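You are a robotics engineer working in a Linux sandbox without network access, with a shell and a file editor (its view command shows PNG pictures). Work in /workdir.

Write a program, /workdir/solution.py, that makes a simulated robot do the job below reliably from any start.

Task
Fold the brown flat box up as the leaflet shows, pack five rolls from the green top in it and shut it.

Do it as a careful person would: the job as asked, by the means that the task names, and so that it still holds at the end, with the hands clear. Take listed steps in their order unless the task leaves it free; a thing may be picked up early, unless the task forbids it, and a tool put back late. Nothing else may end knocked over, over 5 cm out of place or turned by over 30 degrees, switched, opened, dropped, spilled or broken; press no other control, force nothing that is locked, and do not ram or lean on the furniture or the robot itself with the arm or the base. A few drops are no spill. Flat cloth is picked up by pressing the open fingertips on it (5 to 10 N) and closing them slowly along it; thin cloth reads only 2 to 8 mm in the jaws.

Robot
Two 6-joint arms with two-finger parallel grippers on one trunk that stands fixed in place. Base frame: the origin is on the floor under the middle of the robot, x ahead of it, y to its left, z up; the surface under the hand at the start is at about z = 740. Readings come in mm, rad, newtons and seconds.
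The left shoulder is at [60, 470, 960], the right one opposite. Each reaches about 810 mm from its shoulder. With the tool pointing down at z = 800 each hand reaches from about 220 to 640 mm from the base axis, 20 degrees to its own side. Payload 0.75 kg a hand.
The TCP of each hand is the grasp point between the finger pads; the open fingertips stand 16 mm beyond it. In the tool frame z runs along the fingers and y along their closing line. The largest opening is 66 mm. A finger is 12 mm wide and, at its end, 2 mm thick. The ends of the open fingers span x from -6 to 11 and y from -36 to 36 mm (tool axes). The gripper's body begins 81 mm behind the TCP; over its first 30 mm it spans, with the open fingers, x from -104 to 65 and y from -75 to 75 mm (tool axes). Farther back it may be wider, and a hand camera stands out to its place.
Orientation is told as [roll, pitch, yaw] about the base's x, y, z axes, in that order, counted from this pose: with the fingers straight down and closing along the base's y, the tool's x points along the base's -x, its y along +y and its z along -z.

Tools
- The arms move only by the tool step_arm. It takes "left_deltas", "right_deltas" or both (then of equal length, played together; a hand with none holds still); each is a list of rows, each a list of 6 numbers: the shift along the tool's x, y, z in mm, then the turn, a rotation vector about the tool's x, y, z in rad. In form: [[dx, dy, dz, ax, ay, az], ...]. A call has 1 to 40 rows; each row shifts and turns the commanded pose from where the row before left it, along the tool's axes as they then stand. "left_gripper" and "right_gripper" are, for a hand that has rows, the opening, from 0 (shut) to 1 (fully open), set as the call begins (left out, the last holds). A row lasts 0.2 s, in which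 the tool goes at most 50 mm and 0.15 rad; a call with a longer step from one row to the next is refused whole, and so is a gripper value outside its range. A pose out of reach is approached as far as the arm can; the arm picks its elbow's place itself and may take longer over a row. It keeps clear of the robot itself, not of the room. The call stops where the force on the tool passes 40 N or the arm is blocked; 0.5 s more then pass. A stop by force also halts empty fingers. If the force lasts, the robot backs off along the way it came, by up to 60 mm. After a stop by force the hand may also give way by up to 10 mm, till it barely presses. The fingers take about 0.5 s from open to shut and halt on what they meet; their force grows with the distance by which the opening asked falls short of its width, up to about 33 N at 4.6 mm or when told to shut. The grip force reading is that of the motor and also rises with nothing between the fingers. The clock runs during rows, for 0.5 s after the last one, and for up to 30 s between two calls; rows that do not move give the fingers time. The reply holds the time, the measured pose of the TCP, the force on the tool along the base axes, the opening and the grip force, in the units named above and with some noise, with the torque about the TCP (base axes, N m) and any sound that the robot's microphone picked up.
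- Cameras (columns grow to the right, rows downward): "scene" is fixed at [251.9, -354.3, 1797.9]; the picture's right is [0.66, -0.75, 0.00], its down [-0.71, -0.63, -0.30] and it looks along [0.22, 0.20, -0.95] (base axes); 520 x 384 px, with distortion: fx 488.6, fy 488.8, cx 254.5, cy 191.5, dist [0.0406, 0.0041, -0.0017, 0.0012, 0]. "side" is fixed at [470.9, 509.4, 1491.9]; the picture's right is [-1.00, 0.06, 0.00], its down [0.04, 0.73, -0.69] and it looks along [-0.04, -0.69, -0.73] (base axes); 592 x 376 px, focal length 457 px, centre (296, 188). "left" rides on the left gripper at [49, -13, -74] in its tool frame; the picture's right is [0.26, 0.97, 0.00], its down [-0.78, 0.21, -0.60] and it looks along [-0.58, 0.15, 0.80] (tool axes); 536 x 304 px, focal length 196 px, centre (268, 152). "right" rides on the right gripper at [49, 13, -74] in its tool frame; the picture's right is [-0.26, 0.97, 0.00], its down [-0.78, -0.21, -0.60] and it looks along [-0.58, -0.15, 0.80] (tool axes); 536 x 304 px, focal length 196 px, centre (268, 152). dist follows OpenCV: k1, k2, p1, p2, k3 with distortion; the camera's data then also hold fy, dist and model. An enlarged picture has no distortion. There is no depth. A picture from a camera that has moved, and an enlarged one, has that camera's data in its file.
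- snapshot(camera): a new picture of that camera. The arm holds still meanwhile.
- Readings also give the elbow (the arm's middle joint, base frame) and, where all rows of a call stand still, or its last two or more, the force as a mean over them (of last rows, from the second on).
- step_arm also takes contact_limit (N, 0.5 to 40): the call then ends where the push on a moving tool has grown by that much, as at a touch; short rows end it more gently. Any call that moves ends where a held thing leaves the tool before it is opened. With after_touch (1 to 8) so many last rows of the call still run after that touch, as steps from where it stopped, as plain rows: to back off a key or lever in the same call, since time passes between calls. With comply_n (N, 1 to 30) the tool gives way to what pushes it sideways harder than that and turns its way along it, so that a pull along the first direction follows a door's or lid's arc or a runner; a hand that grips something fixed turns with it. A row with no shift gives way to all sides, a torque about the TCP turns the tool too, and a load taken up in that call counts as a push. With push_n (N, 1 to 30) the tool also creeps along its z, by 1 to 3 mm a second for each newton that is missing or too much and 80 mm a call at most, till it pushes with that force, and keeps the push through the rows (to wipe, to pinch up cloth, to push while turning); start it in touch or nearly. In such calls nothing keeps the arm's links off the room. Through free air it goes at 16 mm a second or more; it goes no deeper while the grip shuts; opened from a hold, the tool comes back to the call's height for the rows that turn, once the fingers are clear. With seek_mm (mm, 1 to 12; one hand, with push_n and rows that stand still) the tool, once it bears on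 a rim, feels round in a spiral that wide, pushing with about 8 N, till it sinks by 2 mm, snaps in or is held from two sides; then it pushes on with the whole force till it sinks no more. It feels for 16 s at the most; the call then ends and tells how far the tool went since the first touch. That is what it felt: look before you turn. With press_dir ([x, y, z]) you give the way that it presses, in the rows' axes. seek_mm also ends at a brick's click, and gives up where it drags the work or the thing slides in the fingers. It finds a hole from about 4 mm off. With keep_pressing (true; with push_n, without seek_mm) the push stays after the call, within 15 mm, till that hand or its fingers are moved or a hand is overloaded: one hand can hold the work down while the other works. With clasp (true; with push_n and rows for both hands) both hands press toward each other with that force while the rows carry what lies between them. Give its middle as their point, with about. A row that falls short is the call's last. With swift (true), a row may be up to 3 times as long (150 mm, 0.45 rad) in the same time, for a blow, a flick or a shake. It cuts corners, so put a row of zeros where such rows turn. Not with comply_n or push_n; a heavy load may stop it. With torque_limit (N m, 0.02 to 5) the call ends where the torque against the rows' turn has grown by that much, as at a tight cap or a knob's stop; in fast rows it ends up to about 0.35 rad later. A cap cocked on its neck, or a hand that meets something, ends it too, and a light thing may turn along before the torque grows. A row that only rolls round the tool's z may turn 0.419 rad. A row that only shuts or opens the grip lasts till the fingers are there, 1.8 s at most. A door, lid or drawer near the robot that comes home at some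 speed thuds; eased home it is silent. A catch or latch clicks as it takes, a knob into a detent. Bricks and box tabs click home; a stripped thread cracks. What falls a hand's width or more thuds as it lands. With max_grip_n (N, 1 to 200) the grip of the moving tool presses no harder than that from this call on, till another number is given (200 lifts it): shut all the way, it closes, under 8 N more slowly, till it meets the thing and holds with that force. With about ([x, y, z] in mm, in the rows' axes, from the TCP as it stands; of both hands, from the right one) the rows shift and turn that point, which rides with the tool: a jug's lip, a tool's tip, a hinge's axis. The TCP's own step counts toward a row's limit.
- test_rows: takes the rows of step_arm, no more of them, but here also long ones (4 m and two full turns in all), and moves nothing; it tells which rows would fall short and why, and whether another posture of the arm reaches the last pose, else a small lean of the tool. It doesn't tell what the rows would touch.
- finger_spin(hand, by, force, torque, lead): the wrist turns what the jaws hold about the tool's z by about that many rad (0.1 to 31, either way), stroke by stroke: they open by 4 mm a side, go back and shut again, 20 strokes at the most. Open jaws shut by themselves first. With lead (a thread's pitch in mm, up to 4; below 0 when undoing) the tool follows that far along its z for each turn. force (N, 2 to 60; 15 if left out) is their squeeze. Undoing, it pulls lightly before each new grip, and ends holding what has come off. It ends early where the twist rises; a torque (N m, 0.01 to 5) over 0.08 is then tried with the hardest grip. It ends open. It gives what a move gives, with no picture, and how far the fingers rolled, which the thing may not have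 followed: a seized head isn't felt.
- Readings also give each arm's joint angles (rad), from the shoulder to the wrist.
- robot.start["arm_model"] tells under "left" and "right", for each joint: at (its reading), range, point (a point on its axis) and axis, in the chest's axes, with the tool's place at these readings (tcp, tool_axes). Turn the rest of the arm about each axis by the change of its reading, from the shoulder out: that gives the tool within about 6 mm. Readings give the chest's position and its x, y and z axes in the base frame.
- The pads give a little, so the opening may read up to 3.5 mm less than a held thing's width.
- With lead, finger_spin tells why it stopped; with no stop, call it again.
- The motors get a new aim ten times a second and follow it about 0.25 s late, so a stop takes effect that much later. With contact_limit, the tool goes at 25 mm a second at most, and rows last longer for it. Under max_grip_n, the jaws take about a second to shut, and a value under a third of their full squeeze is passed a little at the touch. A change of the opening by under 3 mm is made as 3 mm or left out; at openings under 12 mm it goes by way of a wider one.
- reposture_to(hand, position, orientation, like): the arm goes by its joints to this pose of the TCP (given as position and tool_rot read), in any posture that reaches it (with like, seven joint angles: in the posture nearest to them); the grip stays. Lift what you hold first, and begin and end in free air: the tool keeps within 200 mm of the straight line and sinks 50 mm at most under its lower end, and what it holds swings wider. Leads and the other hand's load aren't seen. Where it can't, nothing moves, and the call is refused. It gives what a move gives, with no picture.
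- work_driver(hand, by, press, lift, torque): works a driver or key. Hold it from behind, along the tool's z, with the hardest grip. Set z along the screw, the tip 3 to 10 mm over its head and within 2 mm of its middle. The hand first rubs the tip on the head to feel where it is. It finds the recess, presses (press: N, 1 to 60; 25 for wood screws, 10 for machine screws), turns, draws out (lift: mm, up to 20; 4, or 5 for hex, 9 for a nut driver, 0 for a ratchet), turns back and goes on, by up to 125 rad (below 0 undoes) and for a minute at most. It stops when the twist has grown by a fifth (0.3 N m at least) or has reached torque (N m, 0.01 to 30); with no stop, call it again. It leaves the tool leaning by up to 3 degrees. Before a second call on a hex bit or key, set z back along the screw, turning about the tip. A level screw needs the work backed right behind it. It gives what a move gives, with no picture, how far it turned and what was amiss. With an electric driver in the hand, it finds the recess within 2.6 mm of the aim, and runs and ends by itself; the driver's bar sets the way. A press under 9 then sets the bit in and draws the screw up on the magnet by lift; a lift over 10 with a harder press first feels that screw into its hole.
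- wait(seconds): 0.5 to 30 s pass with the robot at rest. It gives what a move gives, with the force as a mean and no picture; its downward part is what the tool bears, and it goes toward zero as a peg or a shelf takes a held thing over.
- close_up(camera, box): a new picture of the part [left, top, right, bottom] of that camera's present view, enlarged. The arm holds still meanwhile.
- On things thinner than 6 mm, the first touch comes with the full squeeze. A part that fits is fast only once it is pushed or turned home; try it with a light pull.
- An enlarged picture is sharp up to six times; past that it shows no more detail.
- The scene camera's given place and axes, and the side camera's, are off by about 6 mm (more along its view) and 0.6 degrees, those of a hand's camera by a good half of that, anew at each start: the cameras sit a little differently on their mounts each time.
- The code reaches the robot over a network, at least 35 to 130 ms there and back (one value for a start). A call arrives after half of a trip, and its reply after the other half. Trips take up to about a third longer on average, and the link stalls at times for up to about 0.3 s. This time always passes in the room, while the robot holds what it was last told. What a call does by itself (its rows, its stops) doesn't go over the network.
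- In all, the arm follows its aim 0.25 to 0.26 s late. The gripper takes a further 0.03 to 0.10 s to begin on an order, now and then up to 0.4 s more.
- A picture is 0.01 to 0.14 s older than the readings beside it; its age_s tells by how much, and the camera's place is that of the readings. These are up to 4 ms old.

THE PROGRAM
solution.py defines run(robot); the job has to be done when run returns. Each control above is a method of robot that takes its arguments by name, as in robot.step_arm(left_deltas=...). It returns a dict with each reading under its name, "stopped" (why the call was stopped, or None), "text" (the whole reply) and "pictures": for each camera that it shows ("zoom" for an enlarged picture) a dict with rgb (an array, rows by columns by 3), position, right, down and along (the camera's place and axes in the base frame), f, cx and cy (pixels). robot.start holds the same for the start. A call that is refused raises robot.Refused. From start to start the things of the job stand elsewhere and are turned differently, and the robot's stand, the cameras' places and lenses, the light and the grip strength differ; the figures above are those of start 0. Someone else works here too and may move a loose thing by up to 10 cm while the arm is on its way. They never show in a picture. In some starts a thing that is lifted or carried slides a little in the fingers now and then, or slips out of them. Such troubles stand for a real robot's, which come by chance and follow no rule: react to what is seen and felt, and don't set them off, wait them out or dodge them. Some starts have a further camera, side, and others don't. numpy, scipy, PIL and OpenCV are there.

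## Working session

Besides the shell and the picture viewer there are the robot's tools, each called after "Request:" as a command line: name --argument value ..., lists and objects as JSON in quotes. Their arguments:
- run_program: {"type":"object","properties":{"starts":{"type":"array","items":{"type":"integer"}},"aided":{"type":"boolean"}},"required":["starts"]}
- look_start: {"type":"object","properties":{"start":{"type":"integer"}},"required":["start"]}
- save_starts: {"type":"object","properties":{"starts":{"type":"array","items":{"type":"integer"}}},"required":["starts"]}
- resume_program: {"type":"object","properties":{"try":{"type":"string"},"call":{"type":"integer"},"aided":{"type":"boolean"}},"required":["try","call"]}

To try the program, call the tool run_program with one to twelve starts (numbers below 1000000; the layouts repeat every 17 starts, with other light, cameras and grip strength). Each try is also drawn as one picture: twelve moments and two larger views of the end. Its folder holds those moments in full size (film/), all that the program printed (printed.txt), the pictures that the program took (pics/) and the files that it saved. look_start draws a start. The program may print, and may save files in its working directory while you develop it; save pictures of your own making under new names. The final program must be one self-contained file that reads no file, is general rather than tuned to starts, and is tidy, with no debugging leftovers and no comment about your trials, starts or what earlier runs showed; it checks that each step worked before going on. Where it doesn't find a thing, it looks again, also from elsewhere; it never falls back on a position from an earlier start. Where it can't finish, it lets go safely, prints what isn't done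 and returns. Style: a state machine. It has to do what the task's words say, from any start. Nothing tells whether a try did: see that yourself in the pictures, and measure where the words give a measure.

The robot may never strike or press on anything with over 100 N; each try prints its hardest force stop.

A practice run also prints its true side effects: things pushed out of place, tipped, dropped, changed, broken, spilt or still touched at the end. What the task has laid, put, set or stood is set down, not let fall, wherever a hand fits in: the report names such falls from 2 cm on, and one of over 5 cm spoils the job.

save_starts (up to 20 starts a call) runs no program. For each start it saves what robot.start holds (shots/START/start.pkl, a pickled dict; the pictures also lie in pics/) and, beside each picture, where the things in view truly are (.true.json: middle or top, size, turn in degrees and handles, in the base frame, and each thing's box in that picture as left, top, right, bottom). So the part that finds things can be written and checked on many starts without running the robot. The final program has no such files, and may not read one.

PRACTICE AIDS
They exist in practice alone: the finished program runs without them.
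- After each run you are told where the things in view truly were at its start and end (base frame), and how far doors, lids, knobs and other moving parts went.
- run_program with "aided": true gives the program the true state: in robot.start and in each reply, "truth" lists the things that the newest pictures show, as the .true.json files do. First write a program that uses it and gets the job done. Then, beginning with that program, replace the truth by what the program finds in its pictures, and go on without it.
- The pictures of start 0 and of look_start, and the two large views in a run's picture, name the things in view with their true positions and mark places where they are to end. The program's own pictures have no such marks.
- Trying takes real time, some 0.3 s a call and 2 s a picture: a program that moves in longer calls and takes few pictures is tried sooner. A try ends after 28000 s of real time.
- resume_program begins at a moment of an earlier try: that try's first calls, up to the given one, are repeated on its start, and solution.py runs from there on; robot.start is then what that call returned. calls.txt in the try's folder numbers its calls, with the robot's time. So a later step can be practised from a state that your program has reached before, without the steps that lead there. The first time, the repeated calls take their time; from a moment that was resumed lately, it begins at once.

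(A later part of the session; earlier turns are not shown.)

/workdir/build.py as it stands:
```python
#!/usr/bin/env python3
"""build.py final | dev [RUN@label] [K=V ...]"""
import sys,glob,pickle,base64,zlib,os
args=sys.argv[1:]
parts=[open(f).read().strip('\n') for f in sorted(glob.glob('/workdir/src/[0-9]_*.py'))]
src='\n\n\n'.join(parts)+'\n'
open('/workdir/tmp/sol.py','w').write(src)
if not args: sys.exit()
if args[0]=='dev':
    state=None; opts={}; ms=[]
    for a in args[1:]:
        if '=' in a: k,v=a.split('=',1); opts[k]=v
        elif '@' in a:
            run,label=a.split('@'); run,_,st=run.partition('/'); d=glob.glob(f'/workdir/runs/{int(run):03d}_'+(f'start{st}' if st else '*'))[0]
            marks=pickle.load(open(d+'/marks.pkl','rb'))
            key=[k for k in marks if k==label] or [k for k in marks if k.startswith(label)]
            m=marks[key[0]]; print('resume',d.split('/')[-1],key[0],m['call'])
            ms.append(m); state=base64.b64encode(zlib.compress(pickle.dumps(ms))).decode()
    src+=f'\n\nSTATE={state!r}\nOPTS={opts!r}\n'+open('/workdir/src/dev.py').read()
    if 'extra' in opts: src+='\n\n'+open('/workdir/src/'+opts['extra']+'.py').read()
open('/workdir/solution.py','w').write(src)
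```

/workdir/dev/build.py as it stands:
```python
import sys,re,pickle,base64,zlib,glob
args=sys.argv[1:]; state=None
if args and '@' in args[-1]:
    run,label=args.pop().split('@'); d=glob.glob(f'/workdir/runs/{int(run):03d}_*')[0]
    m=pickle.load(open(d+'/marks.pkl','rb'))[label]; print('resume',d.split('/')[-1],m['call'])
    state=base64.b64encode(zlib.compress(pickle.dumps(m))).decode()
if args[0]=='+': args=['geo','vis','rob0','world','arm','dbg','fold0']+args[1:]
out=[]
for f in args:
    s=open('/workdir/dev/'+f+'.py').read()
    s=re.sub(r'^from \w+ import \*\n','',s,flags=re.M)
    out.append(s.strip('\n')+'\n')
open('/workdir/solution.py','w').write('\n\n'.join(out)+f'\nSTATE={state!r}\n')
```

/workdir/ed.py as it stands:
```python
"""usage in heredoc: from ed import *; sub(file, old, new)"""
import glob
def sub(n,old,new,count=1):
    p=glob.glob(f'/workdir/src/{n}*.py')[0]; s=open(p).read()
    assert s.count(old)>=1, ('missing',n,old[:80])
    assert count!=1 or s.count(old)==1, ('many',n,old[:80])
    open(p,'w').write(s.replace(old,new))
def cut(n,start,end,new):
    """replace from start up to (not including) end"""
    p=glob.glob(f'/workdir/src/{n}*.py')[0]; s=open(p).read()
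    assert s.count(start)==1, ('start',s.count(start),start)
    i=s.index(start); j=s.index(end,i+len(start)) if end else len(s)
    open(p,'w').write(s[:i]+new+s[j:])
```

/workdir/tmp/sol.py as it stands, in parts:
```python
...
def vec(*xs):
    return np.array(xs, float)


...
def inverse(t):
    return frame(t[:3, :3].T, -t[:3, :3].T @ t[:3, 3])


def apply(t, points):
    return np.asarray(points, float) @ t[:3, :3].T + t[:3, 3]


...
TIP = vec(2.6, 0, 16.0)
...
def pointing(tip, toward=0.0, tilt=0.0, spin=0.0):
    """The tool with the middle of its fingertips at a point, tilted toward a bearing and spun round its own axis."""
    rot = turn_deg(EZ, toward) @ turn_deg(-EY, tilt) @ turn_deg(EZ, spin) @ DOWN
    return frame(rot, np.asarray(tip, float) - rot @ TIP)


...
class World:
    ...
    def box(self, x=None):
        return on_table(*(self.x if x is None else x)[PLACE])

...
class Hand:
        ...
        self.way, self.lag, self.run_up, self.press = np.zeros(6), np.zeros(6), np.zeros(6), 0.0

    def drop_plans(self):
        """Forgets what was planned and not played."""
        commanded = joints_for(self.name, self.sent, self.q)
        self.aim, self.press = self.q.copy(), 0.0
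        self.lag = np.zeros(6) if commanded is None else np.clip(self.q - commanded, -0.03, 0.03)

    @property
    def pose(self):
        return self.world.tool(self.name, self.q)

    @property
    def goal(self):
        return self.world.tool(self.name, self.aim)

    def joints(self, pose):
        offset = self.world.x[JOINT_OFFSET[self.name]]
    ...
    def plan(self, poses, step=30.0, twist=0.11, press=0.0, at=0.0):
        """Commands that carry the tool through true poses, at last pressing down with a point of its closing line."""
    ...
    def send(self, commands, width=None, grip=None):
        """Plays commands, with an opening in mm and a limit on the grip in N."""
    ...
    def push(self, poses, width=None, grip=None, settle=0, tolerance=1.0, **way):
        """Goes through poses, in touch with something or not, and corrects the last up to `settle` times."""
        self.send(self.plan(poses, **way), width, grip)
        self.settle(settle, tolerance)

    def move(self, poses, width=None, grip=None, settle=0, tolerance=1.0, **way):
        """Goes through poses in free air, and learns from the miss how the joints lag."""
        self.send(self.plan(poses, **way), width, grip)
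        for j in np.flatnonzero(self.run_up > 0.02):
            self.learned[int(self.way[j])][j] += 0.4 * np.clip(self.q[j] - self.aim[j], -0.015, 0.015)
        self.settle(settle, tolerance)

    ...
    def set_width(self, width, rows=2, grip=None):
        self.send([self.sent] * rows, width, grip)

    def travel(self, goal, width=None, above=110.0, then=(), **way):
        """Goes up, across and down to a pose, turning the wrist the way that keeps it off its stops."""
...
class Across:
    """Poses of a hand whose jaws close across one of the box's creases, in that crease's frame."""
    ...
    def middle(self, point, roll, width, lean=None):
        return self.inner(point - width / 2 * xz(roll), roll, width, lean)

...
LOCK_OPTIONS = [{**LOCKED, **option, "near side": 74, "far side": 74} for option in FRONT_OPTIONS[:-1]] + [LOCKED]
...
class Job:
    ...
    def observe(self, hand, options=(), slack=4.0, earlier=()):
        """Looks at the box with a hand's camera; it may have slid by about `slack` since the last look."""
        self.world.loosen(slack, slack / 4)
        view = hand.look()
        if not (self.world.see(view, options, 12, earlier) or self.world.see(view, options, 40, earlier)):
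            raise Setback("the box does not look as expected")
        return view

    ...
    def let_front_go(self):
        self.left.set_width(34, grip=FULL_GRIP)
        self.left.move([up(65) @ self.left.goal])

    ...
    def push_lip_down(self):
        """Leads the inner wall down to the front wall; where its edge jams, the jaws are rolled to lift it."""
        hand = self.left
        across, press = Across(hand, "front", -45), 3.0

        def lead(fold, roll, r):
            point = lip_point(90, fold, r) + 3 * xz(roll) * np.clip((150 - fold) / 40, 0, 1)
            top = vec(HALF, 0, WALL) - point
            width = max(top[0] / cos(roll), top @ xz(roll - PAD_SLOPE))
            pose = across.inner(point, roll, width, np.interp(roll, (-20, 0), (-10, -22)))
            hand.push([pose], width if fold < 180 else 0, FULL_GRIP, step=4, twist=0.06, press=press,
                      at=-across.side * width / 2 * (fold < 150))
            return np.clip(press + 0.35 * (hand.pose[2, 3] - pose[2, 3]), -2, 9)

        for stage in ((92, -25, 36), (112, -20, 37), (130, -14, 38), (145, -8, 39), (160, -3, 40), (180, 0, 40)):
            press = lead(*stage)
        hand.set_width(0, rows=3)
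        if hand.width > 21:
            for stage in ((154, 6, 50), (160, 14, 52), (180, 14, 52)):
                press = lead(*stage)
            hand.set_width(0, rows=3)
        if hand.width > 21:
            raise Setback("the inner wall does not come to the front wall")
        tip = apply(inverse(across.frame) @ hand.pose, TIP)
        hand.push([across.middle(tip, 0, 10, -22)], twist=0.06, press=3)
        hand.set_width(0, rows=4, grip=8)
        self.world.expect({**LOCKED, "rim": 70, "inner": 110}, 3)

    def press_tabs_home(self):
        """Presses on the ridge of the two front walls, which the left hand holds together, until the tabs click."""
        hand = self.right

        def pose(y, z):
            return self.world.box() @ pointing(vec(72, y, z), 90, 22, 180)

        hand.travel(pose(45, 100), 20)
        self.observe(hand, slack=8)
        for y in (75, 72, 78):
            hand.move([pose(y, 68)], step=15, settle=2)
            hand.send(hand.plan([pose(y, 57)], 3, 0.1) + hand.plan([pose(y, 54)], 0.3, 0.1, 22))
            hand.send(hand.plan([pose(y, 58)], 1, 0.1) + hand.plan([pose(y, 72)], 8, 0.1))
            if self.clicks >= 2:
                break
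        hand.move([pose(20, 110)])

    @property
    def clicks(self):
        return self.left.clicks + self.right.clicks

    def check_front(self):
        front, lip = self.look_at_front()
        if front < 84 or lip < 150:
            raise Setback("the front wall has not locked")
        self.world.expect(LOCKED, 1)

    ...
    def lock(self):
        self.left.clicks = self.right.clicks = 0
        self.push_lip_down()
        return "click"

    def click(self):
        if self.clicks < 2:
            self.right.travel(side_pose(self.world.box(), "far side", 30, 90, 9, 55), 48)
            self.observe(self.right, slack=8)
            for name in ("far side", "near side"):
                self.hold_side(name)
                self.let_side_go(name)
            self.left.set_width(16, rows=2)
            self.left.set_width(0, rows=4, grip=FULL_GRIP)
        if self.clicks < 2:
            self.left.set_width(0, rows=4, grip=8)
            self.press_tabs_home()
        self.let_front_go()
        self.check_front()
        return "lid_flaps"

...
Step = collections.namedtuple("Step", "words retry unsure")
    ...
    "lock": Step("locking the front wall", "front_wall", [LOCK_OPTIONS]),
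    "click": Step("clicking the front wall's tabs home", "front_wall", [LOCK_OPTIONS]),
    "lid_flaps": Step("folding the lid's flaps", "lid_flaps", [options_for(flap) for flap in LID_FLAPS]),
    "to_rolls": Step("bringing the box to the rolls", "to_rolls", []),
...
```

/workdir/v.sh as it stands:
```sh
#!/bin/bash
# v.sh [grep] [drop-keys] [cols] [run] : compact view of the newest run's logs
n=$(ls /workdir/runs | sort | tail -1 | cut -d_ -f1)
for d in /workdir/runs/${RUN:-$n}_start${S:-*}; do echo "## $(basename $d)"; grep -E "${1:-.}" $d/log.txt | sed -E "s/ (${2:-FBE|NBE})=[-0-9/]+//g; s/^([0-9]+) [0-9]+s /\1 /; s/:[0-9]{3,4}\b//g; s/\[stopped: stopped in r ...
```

```bash
cd /workdir; python3 - <<'E'
from ed import *
sub(6,'''        hand.push([across.middle(tip, 0, 10, -22)], twist=0.06, press=3)
        hand.set_width(0, rows=4, grip=8)
''','''        hand.push([across.middle(tip, 0, 10, -22)], twist=0.06, press=1)
''')
sub(6,'Across(hand, "front", -45), 3.0','Across(hand, "front", -50), 3.0')
cut(6,'    def click(self):','        self.let_front_go()\n        self.check_front()','''    def click(self):
        if self.clicks < 2:
            self.press_tabs_home()
''')
cut(6,'    def press_tabs_home(self):','    @property\n    def clicks','''    def press_tabs_home(self):
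        """Presses on the ridge of the two front walls while the left hand works them together, until the tabs click."""
        hand = self.right

        def pose(y, z):
            return self.world.box() @ pointing(vec(84, y, z), 90, 24, 180)

        hand.travel(pose(60, 85), 14)
        self.observe(hand, slack=8)
        for y in (77, 80, 74):
            hand.push([pose(y, 66)], step=10, settle=2)
            self.observe(hand, slack=0.5)
            hand.push([pose(y, 62)], step=2, settle=2)
            hand.push([pose(y, 56)], step=1, press=5)
            if hand.pose[2, 3] > pose(y, 52)[2, 3]:
                hand.push([pose(y, 54)], step=0.3, press=22)
                for _ in range(3):
                    if self.clicks < 2:
                        self.left.set_width(15, rows=2)
                        self.left.set_width(0, rows=3)
            hand.send(hand.plan([pose(y, 57)], 1, 0.1) + hand.plan([pose(y, 70)], 8, 0.1))
            if self.clicks >= 2:
                break
        hand.move([pose(20, 110)])

''')
E
./build.py dev 090/11@lock.432 stop=lid_flaps setbacks=0
```

```text
resume 090_start11 lock.432 432
```

Request:
resume_program --try "090_start11" --call 432 --aided true

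```text
start 11: the program ran to its end; ended at 760 s after 50 calls; force stops 0; side effects: none; picture: runs/092_start11/film.png
truly, at the start (base frame, mm): brown flat box middle [411.0, -333.0, 741.0], turned -154.0 degrees; roll middle [450.0, 52.0, 750.0], turned 51.0 degrees; brown flat box inside top [411.0, -335.0, 743.0], turned -154.0 degrees; roll middle [335.0, 18.0, 750.0], turned -39.0 degrees; roll middle [332.0, -74.0, 750.0], turned -115.0 degrees; roll middle [564.0, -101.0, 750.0], turned 132.0 degrees; roll middle [453.0, -73.0, 750.0], turned 11.0 degrees; hinge pin middle [389.0, 472.0, 759.0], turned -90.0 degrees; hinge pin middle [427.0, 472.0, 759.0], turned -90.0 degrees; hinge pin middle [465.0, 472.0, 759.0], turned -90.0 degrees; pin rest middle [445.0, 475.0, 750.0], turned -90.0 degrees; hinge pin middle [503.0, 472.0, 759.0], turned -90.0 degrees; brown flat box back wall middle [457.0, -431.0, 741.0], turned to -0.0 degrees (shut 90.0, open 0.0); brown flat box right back ear middle [337.0, -487.0, 741.0], turned to 0.0 degrees (shut 90.0, open 0.0); brown flat box right side middle [291.0, -390.0, 741.0], turned to 0.0 degrees (shut 90.0, open 0.0); brown flat box lid middle [502.0, -524.0, 741.0], turned to 0.0 degrees (shut 90.0, open 0.0)
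truly, at the end (base frame, mm): brown flat box middle [403.0, -84.0, 742.0], turned -179.0 degrees; roll middle [284.0, 185.0, 750.0], turned 49.0 degrees; brown flat box inside top [403.0, -86.0, 743.0], turned -179.0 degrees; roll middle [345.0, 179.0, 750.0], turned -24.0 degrees; roll middle [414.0, 179.0, 750.0], turned -90.0 degrees; roll middle [498.0, 188.0, 750.0], turned 34.0 degrees; roll middle [560.0, 180.0, 750.0], turned 177.0 degrees; brown flat box wall top middle [402.0, -6.0, 795.0], turned to 78.4 degrees (shut 90.0, open 0.0); brown flat box left side middle [510.0, -83.0, 768.0], turned to 88.8 degrees (shut 90.0, open 0.0); brown flat box left front ear middle [480.0, -5.0, 769.0], turned to 89.6 degrees (shut 90.0, open 0.0); brown flat box front wall middle [402.0, -3.0, 768.0], turned to 89.6 degrees (shut 90.0, open 0.0); brown flat box inner wall middle [402.0, -10.0, 770.0], turned to 100.6 degrees (shut 90.0, open 0.0); brown flat box left back ear middle [481.0, -162.0, 769.0], turned to 89.4 degrees (shut 90.0, open 0.0); brown flat box right side middle [296.0, -85.0, 768.0], turned to 88.8 degrees (shut 90.0, open 0.0); brown flat box back wall middle [404.0, -193.0, 742.0], turned to -0.0 degrees (shut 90.0, open 0.0); brown flat box right back ear middle [326.0, -164.0, 769.0], turned to 87.8 degrees (shut 90.0, open 0.0)
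truly, parts that move: brown flat box back wall turns from 90 (shut) to 0 (open) degrees: -0 at the start, -0.6 to -0 on the way, -0 at the end; brown flat box right back ear turns from 90 (shut) to 0 (open) degrees: 0 at the start, 0 to 88.9 on the way, 87.8 at the end; brown flat box right side turns from 90 (shut) to 0 (open) degrees: 0 at the start, 0 to 88.8 on the way, 88.8 at the end; brown flat box lid turns from 90 (shut) to 0 (open) degrees: 0 at the start, 0 to 0 on the way, -0 at the end; brown flat box wall top turns from 90 (shut) to 0 (open) degrees: 50.4 at the start, 41.7 to 80.1 on the way, 78.4 at the end; brown flat box inner wall turns from 90 (shut) to 0 (open) degrees: 36.1 at the start, 36.1 to 121.4 on the way, 100.6 at the end; brown flat box front wall turns from 90 (shut) to 0 (open) degrees: 90.4 at the start, 88.4 to 91.1 on the way, 89.6 at the end; brown flat box left side turns from 90 (shut) to 0 (open) degrees: 83.8 at the start, 83.2 to 88.8 on the way, 88.8 at the end
```

```bash
cd /workdir; ./v.sh "push_lip|press_tabs|let_|hold_side|click|SETBACK|check_front|look_at|MARK|Error" 'NBE|FBE|back|lid|tuck|NW|FW|FFE|NFE' 165
```

```text
## 092_start11
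=== MARK lock.432 real 0
443 push_lip_down L3 tip -55,77,16 miss -5,-1,-6 w8 g22 F-6,11,6 | FS=88 front=90 inner=121 NS=88 rim=59 box 398 -84 0 
444 push_lip_down L1 tip -54,77,15 miss 0,-0,-0 w8 g23 F5,-8,14 | FS=88 front=90 inner=120 NS=88 rim=59 box 398 -84 0 
=== MARK click.444 real 7
445 press_tabs_home R9 tip 86,63,94 miss 2,3,9 w14 g0 F-1,-1,4 | FS=88 front=90 inner=120 NS=88 rim=60 box 398 -84 0 
446 SEE right press_tabs_home ok box 394 -87 0.0 err [-3.8 -3.   0. ] rim=67/60 inner=110/120
447 press_tabs_home R3 tip 86,79,75 miss 2,2,9 w14 g0 F-11,-12,3 | FS=88 front=90 inner=120 NS=88 rim=60 box 398 -84 0 
448 press_tabs_home R1 tip 85,79,69 miss 1,2,3 w14 g0 F-10,-8,3 | FS=88 front=90 inner=120 NS=88 rim=60 box 398 -84 0 
449 press_tabs_home R1 tip 84,78,66 miss 0,1,0 w14 g0 F1,-0,4 | FS=88 front=90 inner=120 NS=88 rim=60 box 398 -84 0 
450 SEE right press_tabs_home ok box 395 -86 -0.1 err [-3.4 -2.3 -0.1] rim=64/60 inner=110/120
451 press_tabs_home R3 tip 87,81,71 miss 3,4,9 w14 g0 F-12,-10,3 | FS=88 front=90 inner=120 NS=88 rim=60 box 398 -84 0 
452 press_tabs_home R1 tip 87,82,69 miss 3,5,7 w14 g0 F3,2,4 | FS=88 front=90 inner=120 NS=88 rim=60 box 398 -84 0 
453 press_tabs_home R1 tip 83,77,62 miss -1,-0,-0 w14 g0 F-8,-6,2 | FS=88 front=90 inner=120 NS=88 rim=60 box 398 -84 0 
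454 press_tabs_home R6 tip 85,74,57 miss 1,-3,1 w14 g1 F-6,-6,7 | FS=88 front=90 inner=119 NS=88 rim=60 box 398 -84 0 
455 press_tabs_home R7 tip 85,73,57 miss 1,-4,3 w13 g0 F-3,6,25 | FS=88 front=90 inner=116 NS=88 rim=63 box 398 -84 0 
456 press_tabs_home L2 tip -50,83,6 miss -4,2,-9 w14 g2 F1,1,3 | FS=88 front=90 inner=113 NS=88 rim=61 box 401 -79 0 
457 press_tabs_home L3 tip -50,83,6 miss -4,2,-10 w8 g32 F-3,7,5 | FS=88 front=90 inner=117 NS=88 rim=63 box 401 -81 0 
458 press_tabs_home L2 tip -50,84,5 miss -4,3,-10 w13 g2 F3,-2,5 | FS=88 front=90 inner=117 NS=88 rim=58 box 401 -79 0 
459 press_tabs_home L3 tip -50,84,5 miss -4,3,-10 w9 g18 F4,-6,7 | FS=88 front=90 inner=119 NS=88 rim=60 box 402 -80 0 
460 press_tabs_home L2 tip -51,84,5 miss -5,3,-11 w15 g1 F3,-5,6 | FS=88 front=90 inner=116 NS=88 rim=58 box 402 -78 0 
461 press_tabs_home L3 tip -50,84,5 miss -4,3,-11 w8 g33 F-0,0,7 | FS=88 front=90 inner=120 NS=88 rim=60 box 402 -80 0 
462 press_tabs_home R5 tip 89,81,88 miss 5,4,18 w14 g0 F1,-0,-7 | FS=88 front=90 inner=120 NS=88 rim=60 box 403 -80 0 
463 press_tabs_home R1 tip 87,84,73 miss 3,4,7 w14 g0 F-14,-15,2 | FS=88 front=90 inner=120 NS=88 rim=60 box 403 -80 0 
464 press_tabs_home R1 tip 86,85,70 miss 2,5,4 w14 g0 F4,4,3 | FS=88 front=90 inner=120 NS=88 rim=60 box 403 -80 0 
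465 press_tabs_home R1 tip 85,84,79 miss 1,4,13 w14 g0 F17,15,-4 | FS=88 front=90 inner=120 NS=88 rim=60 box 403 -80 0 
466 SEE right press_tabs_home ok box 395 -83 0.2 err [-8.3 -3.5  0.2] inner=110/120
467 press_tabs_home R3 tip 86,83,70 miss 2,3,8 w14 g0 F-14,-13,2 | FS=88 front=90 inner=120 NS=88 rim=60 box 403 -80 0 
468 press_tabs_home R1 tip 85,82,67 miss 1,2,5 w14 g0 F3,3,4 | FS=88 front=90 inner=120 NS=88 rim=60 box 403 -80 0 
469 press_tabs_home R1 tip 84,81,60 miss -0,1,-2 w14 g0 F-6,-5,2 | FS=88 front=90 inner=120 NS=88 rim=60 box 403 -80 0 
470 press_tabs_home R6 tip 85,79,59 miss 1,-1,3 w14 g0 F8,6,12 | FS=88 front=90 inner=119 NS=88 rim=60 box 403 -80 0 
471 press_tabs_home R7 tip 85,75,57 miss 1,-5,3 w14 g0 F3,9,29 | FS=88 front=90 inner=119 NS=88 rim=61 box 402 -80 0 
472 press_tabs_home L2 tip -50,82,5 miss -5,4,-11 w16 g0 F-1,2,4 | FS=88 front=90 inner=108 NS=88 rim=69 box 402 -80 0 
473 press_tabs_home L3 tip -50,82,5 miss -5,3,-11 w8 g33 F-1,4,3 | FS=88 front=90 inner=111 NS=88 rim=69 box 402 -80 0 
474 press_tabs_home L2 tip -50,82,5 miss -5,3,-11 w16 g0 F0,-0,4 | FS=89 front=90 inner=100 NS=89 rim=79 box 402 -80 0 
475 press_tabs_home L3 tip -51,81,5 miss -5,3,-11 w8 g33 F1,-1,5 | FS=89 front=90 inner=100 NS=89 rim=80 box 402 -80 0 [heard: click, click]
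476 press_tabs_home R5 tip 88,85,85 miss 4,5,15 w14 g0 F-0,1,-6 | FS=89 front=90 inner=100 NS=89 rim=80 box 402 -80 0 
477 press_tabs_home R3 tip 87,24,126 miss 3,4,16 w14 g0 F10,8,-4 | FS=89 front=90 inner=100 NS=89 rim=80 box 402 -80 0 
478 let_front_go L2 tip -51,81,5 miss -5,3,-11 w34 g0 F1,-2,5 | FS=89 front=90 inner=101 NS=89 rim=78 box 403 -85 1 
479 let_front_go L4 tip -49,77,76 miss -3,-1,-5 w34 g0 F0,1,-6 | FS=89 front=90 inner=101 NS=89 rim=78 box 403 -84 1 
480 look_at_front L8 tip -49,124,123 miss -4,0,-1 w66 g0 F9,-13,-3 | FS=89 front=90 inner=101 NS=89 rim=78 box 403 -84 1 
481 SEE left look_at_front ok box 400 -83 0.1 err [-3.1  0.7 -0.9] front=90/90 rim=81/78 inner=98/101
=== MARK lid_flaps.481 real 32
```

```bash
cd /workdir; python3 - <<'E'
from ed import *
sub(6,'''        tip = apply(inverse(across.frame) @ hand.pose, TIP)
        hand.push([across.middle(tip, 0, 10, -22)], twist=0.06, press=1)
''','''        hand.push([across.middle(vec(-3.5, 0, 20), 0, 10, -22)], twist=0.06)
        self.work_walls()
''')
cut(6,'    def press_tabs_home(self):','    @property\n    def clicks','''    def work_walls(self):
        """Lets the two front walls part a little and squeezes them again, so that they can slide on each other."""
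        self.left.set_width(16, rows=2)
        self.left.set_width(0, rows=3)

    def press_tabs_home(self):
        """Presses on the ridge of the two front walls while the left hand works them, until the tabs click."""
        hand = self.right

        def pose(y, z):
            return self.world.box() @ pointing(vec(84, y, z), 90, 24, 180)

        for y in (78, 81, 75):
            hand.travel(pose(70, 90), 14)
            self.observe(hand, slack=8)
            hand.move([pose(y, 66)], step=10, settle=2)
            hand.push([pose(y, 57)], step=2, settle=3)
            hand.push([pose(y, 55)], step=0.5, press=6)
            if hand.pose[2, 3] > pose(y, 52)[2, 3]:
                hand.push([pose(y, 54)], step=0.15, press=22)
                for _ in range(4):
                    if self.clicks < 2:
                        self.work_walls()
            hand.send(hand.plan([pose(y, 57)], 1, 0.1) + hand.plan([pose(y, 75)], 10, 0.1))
            if self.clicks >= 2:
                break
        hand.move([pose(20, 110)])

''')
sub(6,'''        return "click"

    def click(self):
''','')
sub(6,'''    "click": Step("clicking the front wall's tabs home", "front_wall", [LOCK_OPTIONS]),
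''','')
E
./build.py dev 082/16@lock.397 082/13@lock.392 082/3@lock.379 state=lip_over stop=lid_flaps setbacks=0
```

```text
resume 082_start16 lock.397 397
resume 082_start13 lock.392 392
resume 082_start3 lock.379 379
```

Request:
resume_program --try "082_start16" --call 397 --aided true

```text
start 16: the program ran to its end; ended at 717 s after 50 calls; force stops 1, the hardest at 40 N; side effects: band box front is still touched; band box roll is still touched; band box inner is still touched; picture: runs/093_start16/film.png
truly, at the start (base frame, mm): brown flat box middle [516.0, -298.0, 741.0], turned 171.0 degrees; roll middle [463.0, 67.0, 750.0], turned 26.0 degrees; brown flat box inside top [516.0, -299.0, 743.0], turned 171.0 degrees; roll middle [454.0, -17.0, 750.0], turned 19.0 degrees; roll middle [366.0, -48.0, 750.0], turned -107.0 degrees; roll middle [370.0, 103.0, 750.0], turned -11.0 degrees; roll middle [561.0, 12.0, 750.0], turned 140.0 degrees; brown flat box right side middle [385.0, -277.0, 741.0], turned to 0.0 degrees (shut 90.0, open 0.0); brown flat box right front ear middle [402.0, -171.0, 741.0], turned to -0.0 degrees (shut 90.0, open 0.0); brown flat box right back ear middle [368.0, -383.0, 741.0], turned to 0.0 degrees (shut 90.0, open 0.0); brown flat box front wall middle [533.0, -191.0, 741.0], turned to -0.0 degrees (shut 90.0, open 0.0); brown flat box wall top middle [538.0, -161.0, 741.0], turned to -0.0 degrees (shut 90.0, open 0.0); brown flat box inner wall middle [543.0, -132.0, 741.0], turned to -0.0 degrees (shut 90.0, open 0.0); brown flat box back wall middle [499.0, -405.0, 741.0], turned to -0.0 degrees (shut 90.0, open 0.0); brown flat box right lid wing middle [362.0, -490.0, 741.0],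 turned to 0.0 degrees (shut 90.0, open 0.0); brown flat box left side middle [648.0, -319.0, 741.0], turned to 0.0 degrees (shut 90.0, open 0.0)
truly, at the end (base frame, mm): brown flat box middle [390.0, -92.0, 741.0], turned 179.0 degrees; roll middle [330.0, 211.0, 750.0], turned -5.0 degrees; brown flat box inside top [390.0, -94.0, 743.0], turned 179.0 degrees; roll middle [394.0, 211.0, 750.0], turned 33.0 degrees; roll middle [457.0, 209.0, 750.0], turned 139.0 degrees; roll middle [526.0, 206.0, 750.0], turned 40.0 degrees; roll middle [593.0, 207.0, 750.0], turned -75.0 degrees; brown flat box right front ear middle [313.0, -12.0, 769.0], turned to 90.0 degrees (shut 90.0, open 0.0); brown flat box inner wall middle [391.0, -17.0, 772.0], turned to 119.1 degrees (shut 90.0, open 0.0); brown flat box front wall middle [391.0, -11.0, 768.0], turned to 90.5 degrees (shut 90.0, open 0.0); brown flat box wall top middle [391.0, -14.0, 796.0], turned to 60.4 degrees (shut 90.0, open 0.0); brown flat box left front ear middle [469.0, -15.0, 769.0], turned to 90.0 degrees (shut 90.0, open 0.0); brown flat box left side middle [497.0, -94.0, 768.0], turned to 88.0 degrees (shut 90.0, open 0.0); brown flat box right side middle [282.0, -90.0, 768.0], turned to 88.0 degrees (shut 90.0, open 0.0); brown flat box left back ear middle [466.0, -172.0, 769.0], turned to 89.6 degrees (shut 90.0, open 0.0); brown flat box right back ear middle [310.0, -169.0, 769.0], turned to 89.8 degrees (shut 90.0, open 0.0)
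truly, parts that move: brown flat box right side turns from 90 (shut) to 0 (open) degrees: 0 at the start, 0 to 92 on the way, 88 at the end; brown flat box right front ear turns from 90 (shut) to 0 (open) degrees: -0 at the start, -0 to 116.9 on the way, 90 at the end; brown flat box right back ear turns from 90 (shut) to 0 (open) degrees: 0 at the start, 0 to 90.3 on the way, 89.8 at the end; brown flat box front wall turns from 90 (shut) to 0 (open) degrees: -0 at the start, -0 to 91.5 on the way, 90.5 at the end; brown flat box wall top turns from 90 (shut) to 0 (open) degrees: -0 at the start, -0 to 60.4 on the way, 60.4 at the end; brown flat box inner wall turns from 90 (shut) to 0 (open) degrees: -0 at the start, -0 to 123.6 on the way, 119.1 at the end; brown flat box back wall turns from 90 (shut) to 0 (open) degrees: -0 at the start, -0.1 to 0.2 on the way, 0 at the end; brown flat box right lid wing turns from 90 (shut) to 0 (open) degrees: 0 at the start, 0 to 0.1 on the way, 0.1 at the end
```

```bash
cd /workdir; ./v.sh "lead|push_lip|press_tabs|work_|let_front|click|SETBACK|check_front|look_at|MARK|Error" 'NBE|FBE|back|lid|tuck|NW|FW' 150
```

```text
## 093_start16
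=== MARK lip_over.397 real 0
=== MARK lock.424 real 21
425 lead L5 tip -42,70,50 miss 8,4,2 w39 g1 F-3,10,7 | FFE=95 FS=80 front=91 inner=63 NFE=98 NS=81 rim=32 box 392 -87 0 
426 lead L3 tip -42,67,48 miss 8,1,11 w36 g1 F-6,16,17 | FFE=94 FS=81 front=91 inner=71 NFE=97 NS=82 rim=30 box 391 -89 0 
427 lead L3 tip -42,67,45 miss 8,0,14 w33 g4 F-5,16,23 | FFE=93 FS=81 front=91 inner=88 NFE=94 NS=83 rim=25 box 391 -89 0 
428 lead L3 tip -42,69,42 miss 8,-0,15 w29 g8 F-2,14,23 | FFE=92 FS=83 front=91 inner=101 NFE=92 NS=83 rim=25 box 391 -89 0 
429 lead L2 tip -43,71,39 miss 7,-1,16 w25 g17 F2,6,25 | FFE=90 FS=84 front=90 inner=108 NFE=90 NS=84 rim=29 box 391 -89 0 
430 lead L2 tip -43,73,38 miss 7,-5,17 w21 g29 F2,11,23 | FFE=90 FS=85 front=89 inner=112 NFE=90 NS=85 rim=33 box 391 -89 0 
431 push_lip_down L3 tip -44,75,37 miss 6,-4,15 w18 g25 F5,2,25 | FFE=90 FS=86 front=90 inner=116 NFE=90 NS=86 rim=38 box 391 -89 0 
432 push_lip_down L1 tip -43,76,34 miss 7,-3,13 w11 g28 F-3,11,15 | FFE=90 FS=87 front=90 inner=124 NFE=90 NS=87 rim=47 box 391 -92 -1 
433 work_walls L2 tip -47,77,25 miss 3,-1,4 w17 g4 F-2,8,8 | FFE=90 FS=87 front=90 inner=122 NFE=90 NS=87 rim=42 box 388 -89 -1 
434 work_walls L3 tip -47,77,23 miss 3,-2,2 w8 g28 F-1,6,6 | FFE=90 FS=88 front=91 inner=122 NFE=90 NS=88 rim=57 box 387 -93 -1 
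435 press_tabs_home R8 tip 81,68,83 miss -3,-2,-7 w14 g0 F-13,-10,2 | FFE=90 FS=88 front=90 inner=121 NFE=90 NS=88 rim=59 box 387 -93 -1 
436 SEE right press_tabs_home ok box 391 -93 -1.0 err [ 3.6 -0.3 -0. ] front=87/90 rim=67/59 inner=110/121
437 press_tabs_home R3 tip 83,78,65 miss -1,-0,-1 w14 g0 F5,4,4 | FFE=90 FS=88 front=90 inner=121 NFE=90 NS=88 rim=59 box 387 -93 -1 
438 press_tabs_home R1 tip 85,80,66 miss 1,2,0 w14 g0 F-13,-11,2 | FFE=90 FS=88 front=90 inner=121 NFE=90 NS=88 rim=59 box 387 -93 -1 
439 press_tabs_home R1 tip 85,79,67 miss 1,1,1 w14 g0 F17,15,-3 | FFE=90 FS=88 front=90 inner=121 NFE=90 NS=88 rim=59 box 387 -93 -1 
440 press_tabs_home R5 tip 82,79,59 miss -2,1,2 w14 g0 F-4,-4,7 | FFE=90 FS=88 front=90 inner=120 NFE=90 NS=88 rim=59 box 387 -93 -1 
441 press_tabs_home R1 tip 82,79,59 miss -2,1,2 w14 g0 F-17,-16,5 | FFE=90 FS=88 front=90 inner=120 NFE=90 NS=88 rim=59 box 387 -93 -1 
442 press_tabs_home R1 tip 82,79,59 miss -2,1,2 w14 g0 F-19,-15,7 | FFE=90 FS=88 front=90 inner=120 NFE=90 NS=88 rim=59 box 387 -93 -1 
443 press_tabs_home R1 tip 83,81,59 miss -1,3,2 w14 g0 F-20,-16,8 | FFE=90 FS=88 front=90 inner=120 NFE=90 NS=88 rim=60 box 389 -92 -1 
444 press_tabs_home R4 tip 84,81,59 miss -0,3,4 w14 g0 F7,9,14 | FFE=90 FS=88 front=90 inner=120 NFE=90 NS=88 rim=60 box 390 -92 -1 
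445 press_tabs_home R7 tip 84,80,59 miss -0,2,5 w14 g0 F-3,-3,1 | FFE=90 FS=88 front=90 inner=119 NFE=90 NS=88 rim=60 box 390 -92 -1 [force 7]
!!! SETBACK lock stopped in row 7 (right hand): the force on the tool passed its limit at 40 N (the readings are from after the stop); the commanded p
```

```bash
cd /workdir; python3 - <<'E'
from ed import *
sub(6,'''            hand.move([pose(y, 66)], step=10, settle=2)
            hand.push([pose(y, 57)], step=2, settle=3)
            hand.push([pose(y, 55)], step=0.5, press=6)
            if hand.pose[2, 3] > pose(y, 52)[2, 3]:
                hand.push([pose(y, 54)], step=0.15, press=22)
                for _ in range(4):
''','''            hand.move([pose(y, 63)], step=6, settle=3, tolerance=1.5)
            hand.send(hand.plan([pose(y, 57)], 1.5, 0.1) + hand.plan([pose(y, 56)], 0.3, 0.1, 6))
            if hand.pose[2, 3] > pose(y, 52)[2, 3]:
                hand.push([pose(y, 55)], step=0.25, press=15)
                hand.push([pose(y, 54)], step=0.25, press=np.clip(46 - hand.force, 10, 25))
                for _ in range(4):
''')
E
./build.py dev 093/16@lock.424 stop=lid_flaps setbacks=0
```

```text
resume 093_start16 lock.424 424
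```

Request:
resume_program --try "093_start16" --call 424 --aided true

```text
start 16: the program ran to its end; ended at 748 s after 44 calls; force stops 0; side effects: none; picture: runs/094_start16/film.png
truly, at the start (base frame, mm): brown flat box middle [516.0, -298.0, 741.0], turned 171.0 degrees; roll middle [463.0, 67.0, 750.0], turned 26.0 degrees; brown flat box inside top [516.0, -299.0, 743.0], turned 171.0 degrees; roll middle [454.0, -17.0, 750.0], turned 19.0 degrees; roll middle [366.0, -48.0, 750.0], turned -107.0 degrees; roll middle [370.0, 103.0, 750.0], turned -11.0 degrees; roll middle [561.0, 12.0, 750.0], turned 140.0 degrees; brown flat box right side middle [385.0, -277.0, 741.0], turned to 0.0 degrees (shut 90.0, open 0.0); brown flat box right front ear middle [402.0, -171.0, 741.0], turned to -0.0 degrees (shut 90.0, open 0.0); brown flat box right back ear middle [368.0, -383.0, 741.0], turned to 0.0 degrees (shut 90.0, open 0.0); brown flat box front wall middle [533.0, -191.0, 741.0], turned to -0.0 degrees (shut 90.0, open 0.0); brown flat box wall top middle [538.0, -161.0, 741.0], turned to -0.0 degrees (shut 90.0, open 0.0); brown flat box inner wall middle [543.0, -132.0, 741.0], turned to -0.0 degrees (shut 90.0, open 0.0); brown flat box back wall middle [499.0, -405.0, 741.0], turned to -0.0 degrees (shut 90.0, open 0.0); brown flat box right lid wing middle [362.0, -490.0, 741.0], turned to 0.0 degrees (shut 90.0, open 0.0); brown flat box left side middle [648.0, -319.0, 741.0], turned to 0.0 degrees (shut 90.0, open 0.0)
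truly, at the end (base frame, mm): brown flat box middle [387.0, -93.0, 741.0], turned 178.0 degrees; roll middle [330.0, 211.0, 750.0], turned -5.0 degrees; brown flat box inside top [387.0, -95.0, 743.0], turned 178.0 degrees; roll middle [394.0, 211.0, 750.0], turned 33.0 degrees; roll middle [457.0, 209.0, 750.0], turned 139.0 degrees; roll middle [526.0, 206.0, 750.0], turned 40.0 degrees; roll middle [593.0, 207.0, 750.0], turned -75.0 degrees; brown flat box left side middle [494.0, -97.0, 768.0], turned to 88.9 degrees (shut 90.0, open 0.0); brown flat box wall top middle [390.0, -15.0, 795.0], turned to 79.5 degrees (shut 90.0, open 0.0); brown flat box left front ear middle [468.0, -18.0, 769.0], turned to 89.6 degrees (shut 90.0, open 0.0); brown flat box right front ear middle [312.0, -12.0, 769.0], turned to 89.6 degrees (shut 90.0, open 0.0); brown flat box front wall middle [390.0, -11.0, 768.0], turned to 89.6 degrees (shut 90.0, open 0.0); brown flat box inner wall middle [390.0, -19.0, 770.0], turned to 99.6 degrees (shut 90.0, open 0.0); brown flat box left back ear middle [461.0, -175.0, 769.0], turned to 89.4 degrees (shut 90.0, open 0.0); brown flat box right side middle [280.0, -89.0, 768.0], turned to 88.9 degrees (shut 90.0, open 0.0); brown flat box back wall middle [383.0, -201.0, 742.0], turned to 0.0 degrees (shut 90.0, open 0.0)
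truly, parts that move: brown flat box right side turns from 90 (shut) to 0 (open) degrees: 0 at the start, 0 to 92 on the way, 88.9 at the end; brown flat box right front ear turns from 90 (shut) to 0 (open) degrees: -0 at the start, -0 to 116.9 on the way, 89.6 at the end; brown flat box right back ear turns from 90 (shut) to 0 (open) degrees: 0 at the start, 0 to 90.3 on the way, 89.2 at the end; brown flat box front wall turns from 90 (shut) to 0 (open) degrees: -0 at the start, -0 to 91.5 on the way, 89.6 at the end; brown flat box wall top turns from 90 (shut) to 0 (open) degrees: -0 at the start, -0 to 81 on the way, 79.5 at the end; brown flat box inner wall turns from 90 (shut) to 0 (open) degrees: -0 at the start, -0 to 123.5 on the way, 99.6 at the end; brown flat box back wall turns from 90 (shut) to 0 (open) degrees: -0 at the start, -0.1 to 0.2 on the way, 0 at the end; brown flat box right lid wing turns from 90 (shut) to 0 (open) degrees: 0 at the start, 0 to 0.1 on the way, 0.1 at the end
```

```bash
cd /workdir; ./v.sh "press_tabs|work_|let_front|click|SETBACK|check_front|look_at|MARK|Error" 'NBE|FBE|back|lid|tuck|NW|FW|FFE|NFE' 150; ./build.py dev 082/16@lock.397 082/13@lock.392 082/3@lock.379 state=lip_over stop=lid_flaps setbacks=0
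```

```text
## 094_start16
=== MARK lock.424 real 0
433 work_walls L2 tip -47,76,24 miss 3,-2,2 w18 g7 F-0,5,9 | FS=87 front=90 inner=123 NS=87 rim=40 box 388 -89 -2 
434 work_walls L3 tip -47,77,22 miss 3,-1,1 w8 g29 F-5,14,7 | FS=88 front=91 inner=123 NS=88 rim=56 box 387 -92 -1 
435 press_tabs_home R8 tip 83,70,87 miss -1,-0,-3 w14 g0 F4,3,4 | FS=88 front=90 inner=121 NS=88 rim=58 box 387 -92 -1 
436 SEE right press_tabs_home ok box 391 -91 -1.0 err [ 3.9  1.4 -0. ] rim=67/58 inner=110/121
437 press_tabs_home R5 tip 83,78,61 miss -1,-0,-2 w14 g0 F4,3,4 | FS=88 front=90 inner=121 NS=88 rim=59 box 388 -92 -1 
438 press_tabs_home R1 tip 84,78,61 miss -0,0,-2 w14 g0 F15,14,-5 | FS=88 front=90 inner=121 NS=88 rim=59 box 388 -92 -1 
439 press_tabs_home R1 tip 83,78,64 miss -1,-0,1 w14 g0 F15,14,-4 | FS=88 front=90 inner=121 NS=88 rim=59 box 388 -92 -1 
440 press_tabs_home R8 tip 83,79,59 miss -1,1,3 w14 g0 F-12,-9,15 | FS=88 front=90 inner=120 NS=88 rim=60 box 388 -92 -1 
441 press_tabs_home R4 tip 83,79,59 miss -1,1,4 w14 g0 F11,16,27 | FS=88 front=90 inner=119 NS=88 rim=60 box 388 -92 -1 
442 press_tabs_home R4 tip 82,78,59 miss -2,0,5 w14 g0 F0,6,23 | FS=88 front=90 inner=119 NS=88 rim=61 box 388 -93 -1 
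443 work_walls L2 tip -40,77,20 miss 2,-2,-2 w16 g1 F0,-0,3 | FS=88 front=90 inner=106 NS=88 rim=68 box 388 -92 -1 
444 work_walls L3 tip -40,78,20 miss 2,-1,-2 w8 g34 F-4,12,4 | FS=88 front=90 inner=111 NS=88 rim=70 box 387 -92 -2 
445 work_walls L2 tip -41,78,19 miss 0,-1,-2 w16 g0 F-2,5,4 | FS=88 front=90 inner=109 NS=88 rim=69 box 387 -92 -2 
446 work_walls L3 tip -41,78,19 miss 0,-1,-3 w8 g33 F-5,13,5 | FS=88 front=90 inner=112 NS=88 rim=68 box 388 -92 -2 
447 work_walls L2 tip -42,78,19 miss -0,-1,-3 w16 g0 F1,-0,3 | FS=88 front=90 inner=103 NS=88 rim=70 box 387 -92 -2 
448 work_walls L3 tip -42,78,19 miss 0,-1,-3 w8 g33 F1,-2,6 | FS=88 front=90 inner=111 NS=88 rim=70 box 388 -93 -2 
449 work_walls L2 tip -43,78,18 miss -1,-1,-4 w16 g0 F-1,2,2 | FS=88 front=90 inner=109 NS=88 rim=69 box 388 -93 -2 
450 work_walls L3 tip -43,78,18 miss -1,-1,-4 w8 g32 F1,-5,6 | FS=88 front=90 inner=110 NS=88 rim=70 box 388 -93 -1 
451 press_tabs_home R5 tip 84,81,78 miss 0,3,3 w14 g0 F3,1,-7 | FS=88 front=90 inner=110 NS=88 rim=70 box 388 -93 -1 
452 press_tabs_home R8 tip 83,69,86 miss -1,-1,-4 w14 g0 F-8,-5,1 | FS=88 front=90 inner=110 NS=88 rim=70 box 388 -93 -1 
453 SEE right press_tabs_home ok box 390 -91 -0.9 err [1.8 1.7 0.1] rim=64/70
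454 press_tabs_home R5 tip 84,81,64 miss -0,0,1 w14 g0 F-13,-13,3 | FS=88 front=90 inner=110 NS=88 rim=70 box 388 -93 -1 
455 press_tabs_home R8 tip 84,82,59 miss -0,1,3 w14 g0 F-1,0,15 | FS=88 front=90 inner=110 NS=88 rim=70 box 388 -93 -1 
456 press_tabs_home R4 tip 83,82,59 miss -1,1,4 w13 g0 F6,13,23 | FS=88 front=90 inner=111 NS=88 rim=69 box 388 -93 -1 
457 press_tabs_home R4 tip 83,82,59 miss -1,1,5 w13 g0 F6,13,30 | FS=88 front=90 inner=111 NS=88 rim=69 box 388 -93 -2 
458 work_walls L2 tip -42,78,18 miss -1,-1,-4 w16 g0 F-3,9,2 | FS=89 front=91 inner=102 NS=89 rim=77 box 388 -93 -2 
459 work_walls L3 tip -42,79,17 miss -1,-1,-4 w8 g33 F-3,9,2 | FS=89 front=90 inner=101 NS=89 rim=79 box 387 -93 -2 
460 work_walls L2 tip -42,79,16 miss -1,-1,-5 w16 g0 F-1,0,3 | FS=89 front=90 inner=99 NS=89 rim=80 box 387 -93 -2 [heard: click, click]
461 work_walls L3 tip -42,79,16 miss -1,-1,-6 w8 g33 F-1,3,4 | FS=89 front=90 inner=100 NS=89 rim=81 box 387 -93 -3 
462 press_tabs_home R5 tip 83,80,73 miss -1,-1,-2 w14 g0 F-2,-3,-8 | FS=89 front=90 inner=100 NS=89 rim=81 box 387 -93 -2 
463 press_tabs_home R3 tip 85,21,113 miss 1,1,3 w14 g0 F13,11,-2 | FS=89 front=90 inner=100 NS=89 rim=81 box 387 -93 -2 
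464 let_front_go L2 tip -43,79,15 miss -2,-1,-6 w34 g0 F-4,10,1 | FS=89 front=90 inner=100 NS=89 rim=80 box 387 -93 -2 
465 let_front_go L4 tip -43,78,84 miss -2,-1,-3 w34 g0 F-0,0,-6 | FS=89 front=90 inner=100 NS=89 rim=80 box 387 -93 -2 
466 look_at_front L8 tip -43,122,125 miss 2,-2,1 w66 g0 F9,-15,-4 | FS=89 front=90 inner=100 NS=89 rim=80 box 387 -93 -2 
467 SEE left look_at_front ok box 389 -91 -1.5 err [1.9 1.8 0.5] front=89/90 rim=82/80 inner=98/100
=== MARK lid_flaps.467 real 35
resume 082_start16 lock.397 397
resume 082_start13 lock.392 392
resume 082_start3 lock.379 379
```

Request:
resume_program --try "082_start3" --call 379 --aided true

```text
start 3: the program ran to its end; ended at 683 s after 60 calls; force stops 0; side effects: none; picture: runs/095_start3/film.png
truly, at the start (base frame, mm): brown flat box middle [439.0, -175.0, 741.0], turned -178.0 degrees; roll middle [385.0, 89.0, 750.0], turned -90.0 degrees; brown flat box inside top [439.0, -176.0, 743.0], turned -178.0 degrees; roll middle [476.0, 84.0, 750.0], turned 18.0 degrees; roll middle [625.0, 83.0, 750.0], turned 81.0 degrees; roll middle [556.0, 180.0, 750.0], turned 83.0 degrees; roll middle [418.0, 168.0, 750.0], turned -23.0 degrees; brown flat box right front ear middle [303.0, -71.0, 741.0], turned to -0.0 degrees (shut 90.0, open 0.0); brown flat box right side middle [306.0, -179.0, 741.0], turned to 0.0 degrees (shut 90.0, open 0.0); brown flat box front wall middle [436.0, -66.0, 741.0], turned to -0.0 degrees (shut 90.0, open 0.0); brown flat box wall top middle [435.0, -37.0, 741.0], turned to -0.0 degrees (shut 90.0, open 0.0); brown flat box inner wall middle [434.0, -7.0, 741.0], turned to -0.0 degrees (shut 90.0, open 0.0); brown flat box right back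 ear middle [309.0, -286.0, 741.0], turned to 0.0 degrees (shut 90.0, open 0.0); brown flat box back wall middle [442.0, -283.0, 741.0], turned to -0.0 degrees (shut 90.0, open 0.0); brown flat box left front ear middle [568.0, -63.0, 741.0], turned to -0.0 degrees (shut 90.0, open 0.0); brown flat box left side middle [572.0, -171.0, 741.0], turned to 0.0 degrees (shut 90.0, open 0.0)
truly, at the end (base frame, mm): brown flat box middle [386.0, -89.0, 741.0], turned 178.0 degrees; roll middle [334.0, 210.0, 750.0], turned -84.0 degrees; brown flat box inside top [386.0, -90.0, 743.0], turned 178.0 degrees; roll middle [469.0, 209.0, 750.0], turned 48.0 degrees; roll middle [392.0, 230.0, 750.0], turned 90.0 degrees; roll middle [556.0, 180.0, 750.0], turned 83.0 degrees; roll middle [418.0, 168.0, 750.0], turned -23.0 degrees; brown flat box wall top middle [389.0, -10.0, 795.0], turned to 82.9 degrees (shut 90.0, open 0.0); brown flat box left side middle [493.0, -91.0, 768.0], turned to 89.0 degrees (shut 90.0, open 0.0); brown flat box front wall middle [389.0, -7.0, 768.0], turned to 89.5 degrees (shut 90.0, open 0.0); brown flat box inner wall middle [388.0, -14.0, 769.0], turned to 96.2 degrees (shut 90.0, open 0.0); brown flat box right front ear middle [311.0, -8.0, 769.0], turned to 89.6 degrees (shut 90.0, open 0.0); brown flat box left front ear middle [466.0, -12.0, 769.0], turned to 89.6 degrees (shut 90.0, open 0.0); brown flat box left back ear middle [462.0, -169.0, 769.0], turned to 89.0 degrees (shut 90.0, open 0.0); brown flat box right side middle [280.0, -86.0, 768.0], turned to 89.0 degrees (shut 90.0, open 0.0); brown flat box back wall middle [384.0, -197.0, 741.0], turned to 0.0 degrees (shut 90.0, open 0.0)
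truly, parts that move: brown flat box right front ear turns from 90 (shut) to 0 (open) degrees: -0 at the start, -4.6 to 167.3 on the way, 89.6 at the end; brown flat box right side turns from 90 (shut) to 0 (open) degrees: 0 at the start, 0 to 135.9 on the way, 89 at the end; brown flat box front wall turns from 90 (shut) to 0 (open) degrees: -0 at the start, -1.5 to 93.6 on the way, 89.5 at the end; brown flat box wall top turns from 90 (shut) to 0 (open) degrees: -0 at the start, -0.1 to 98.2 on the way, 82.9 at the end; brown flat box inner wall turns from 90 (shut) to 0 (open) degrees: -0 at the start, -1.4 to 110.5 on the way, 96.2 at the end; brown flat box right back ear turns from 90 (shut) to 0 (open) degrees: 0 at the start, -4.6 to 168.1 on the way, 86.5 at the end; brown flat box back wall turns from 90 (shut) to 0 (open) degrees: -0 at the start, -0.4 to 0.4 on the way, 0 at the end; brown flat box left front ear turns from 90 (shut) to 0 (open) degrees: -0 at the start, -19.3 to 172 on the way, 89.6 at the end
```

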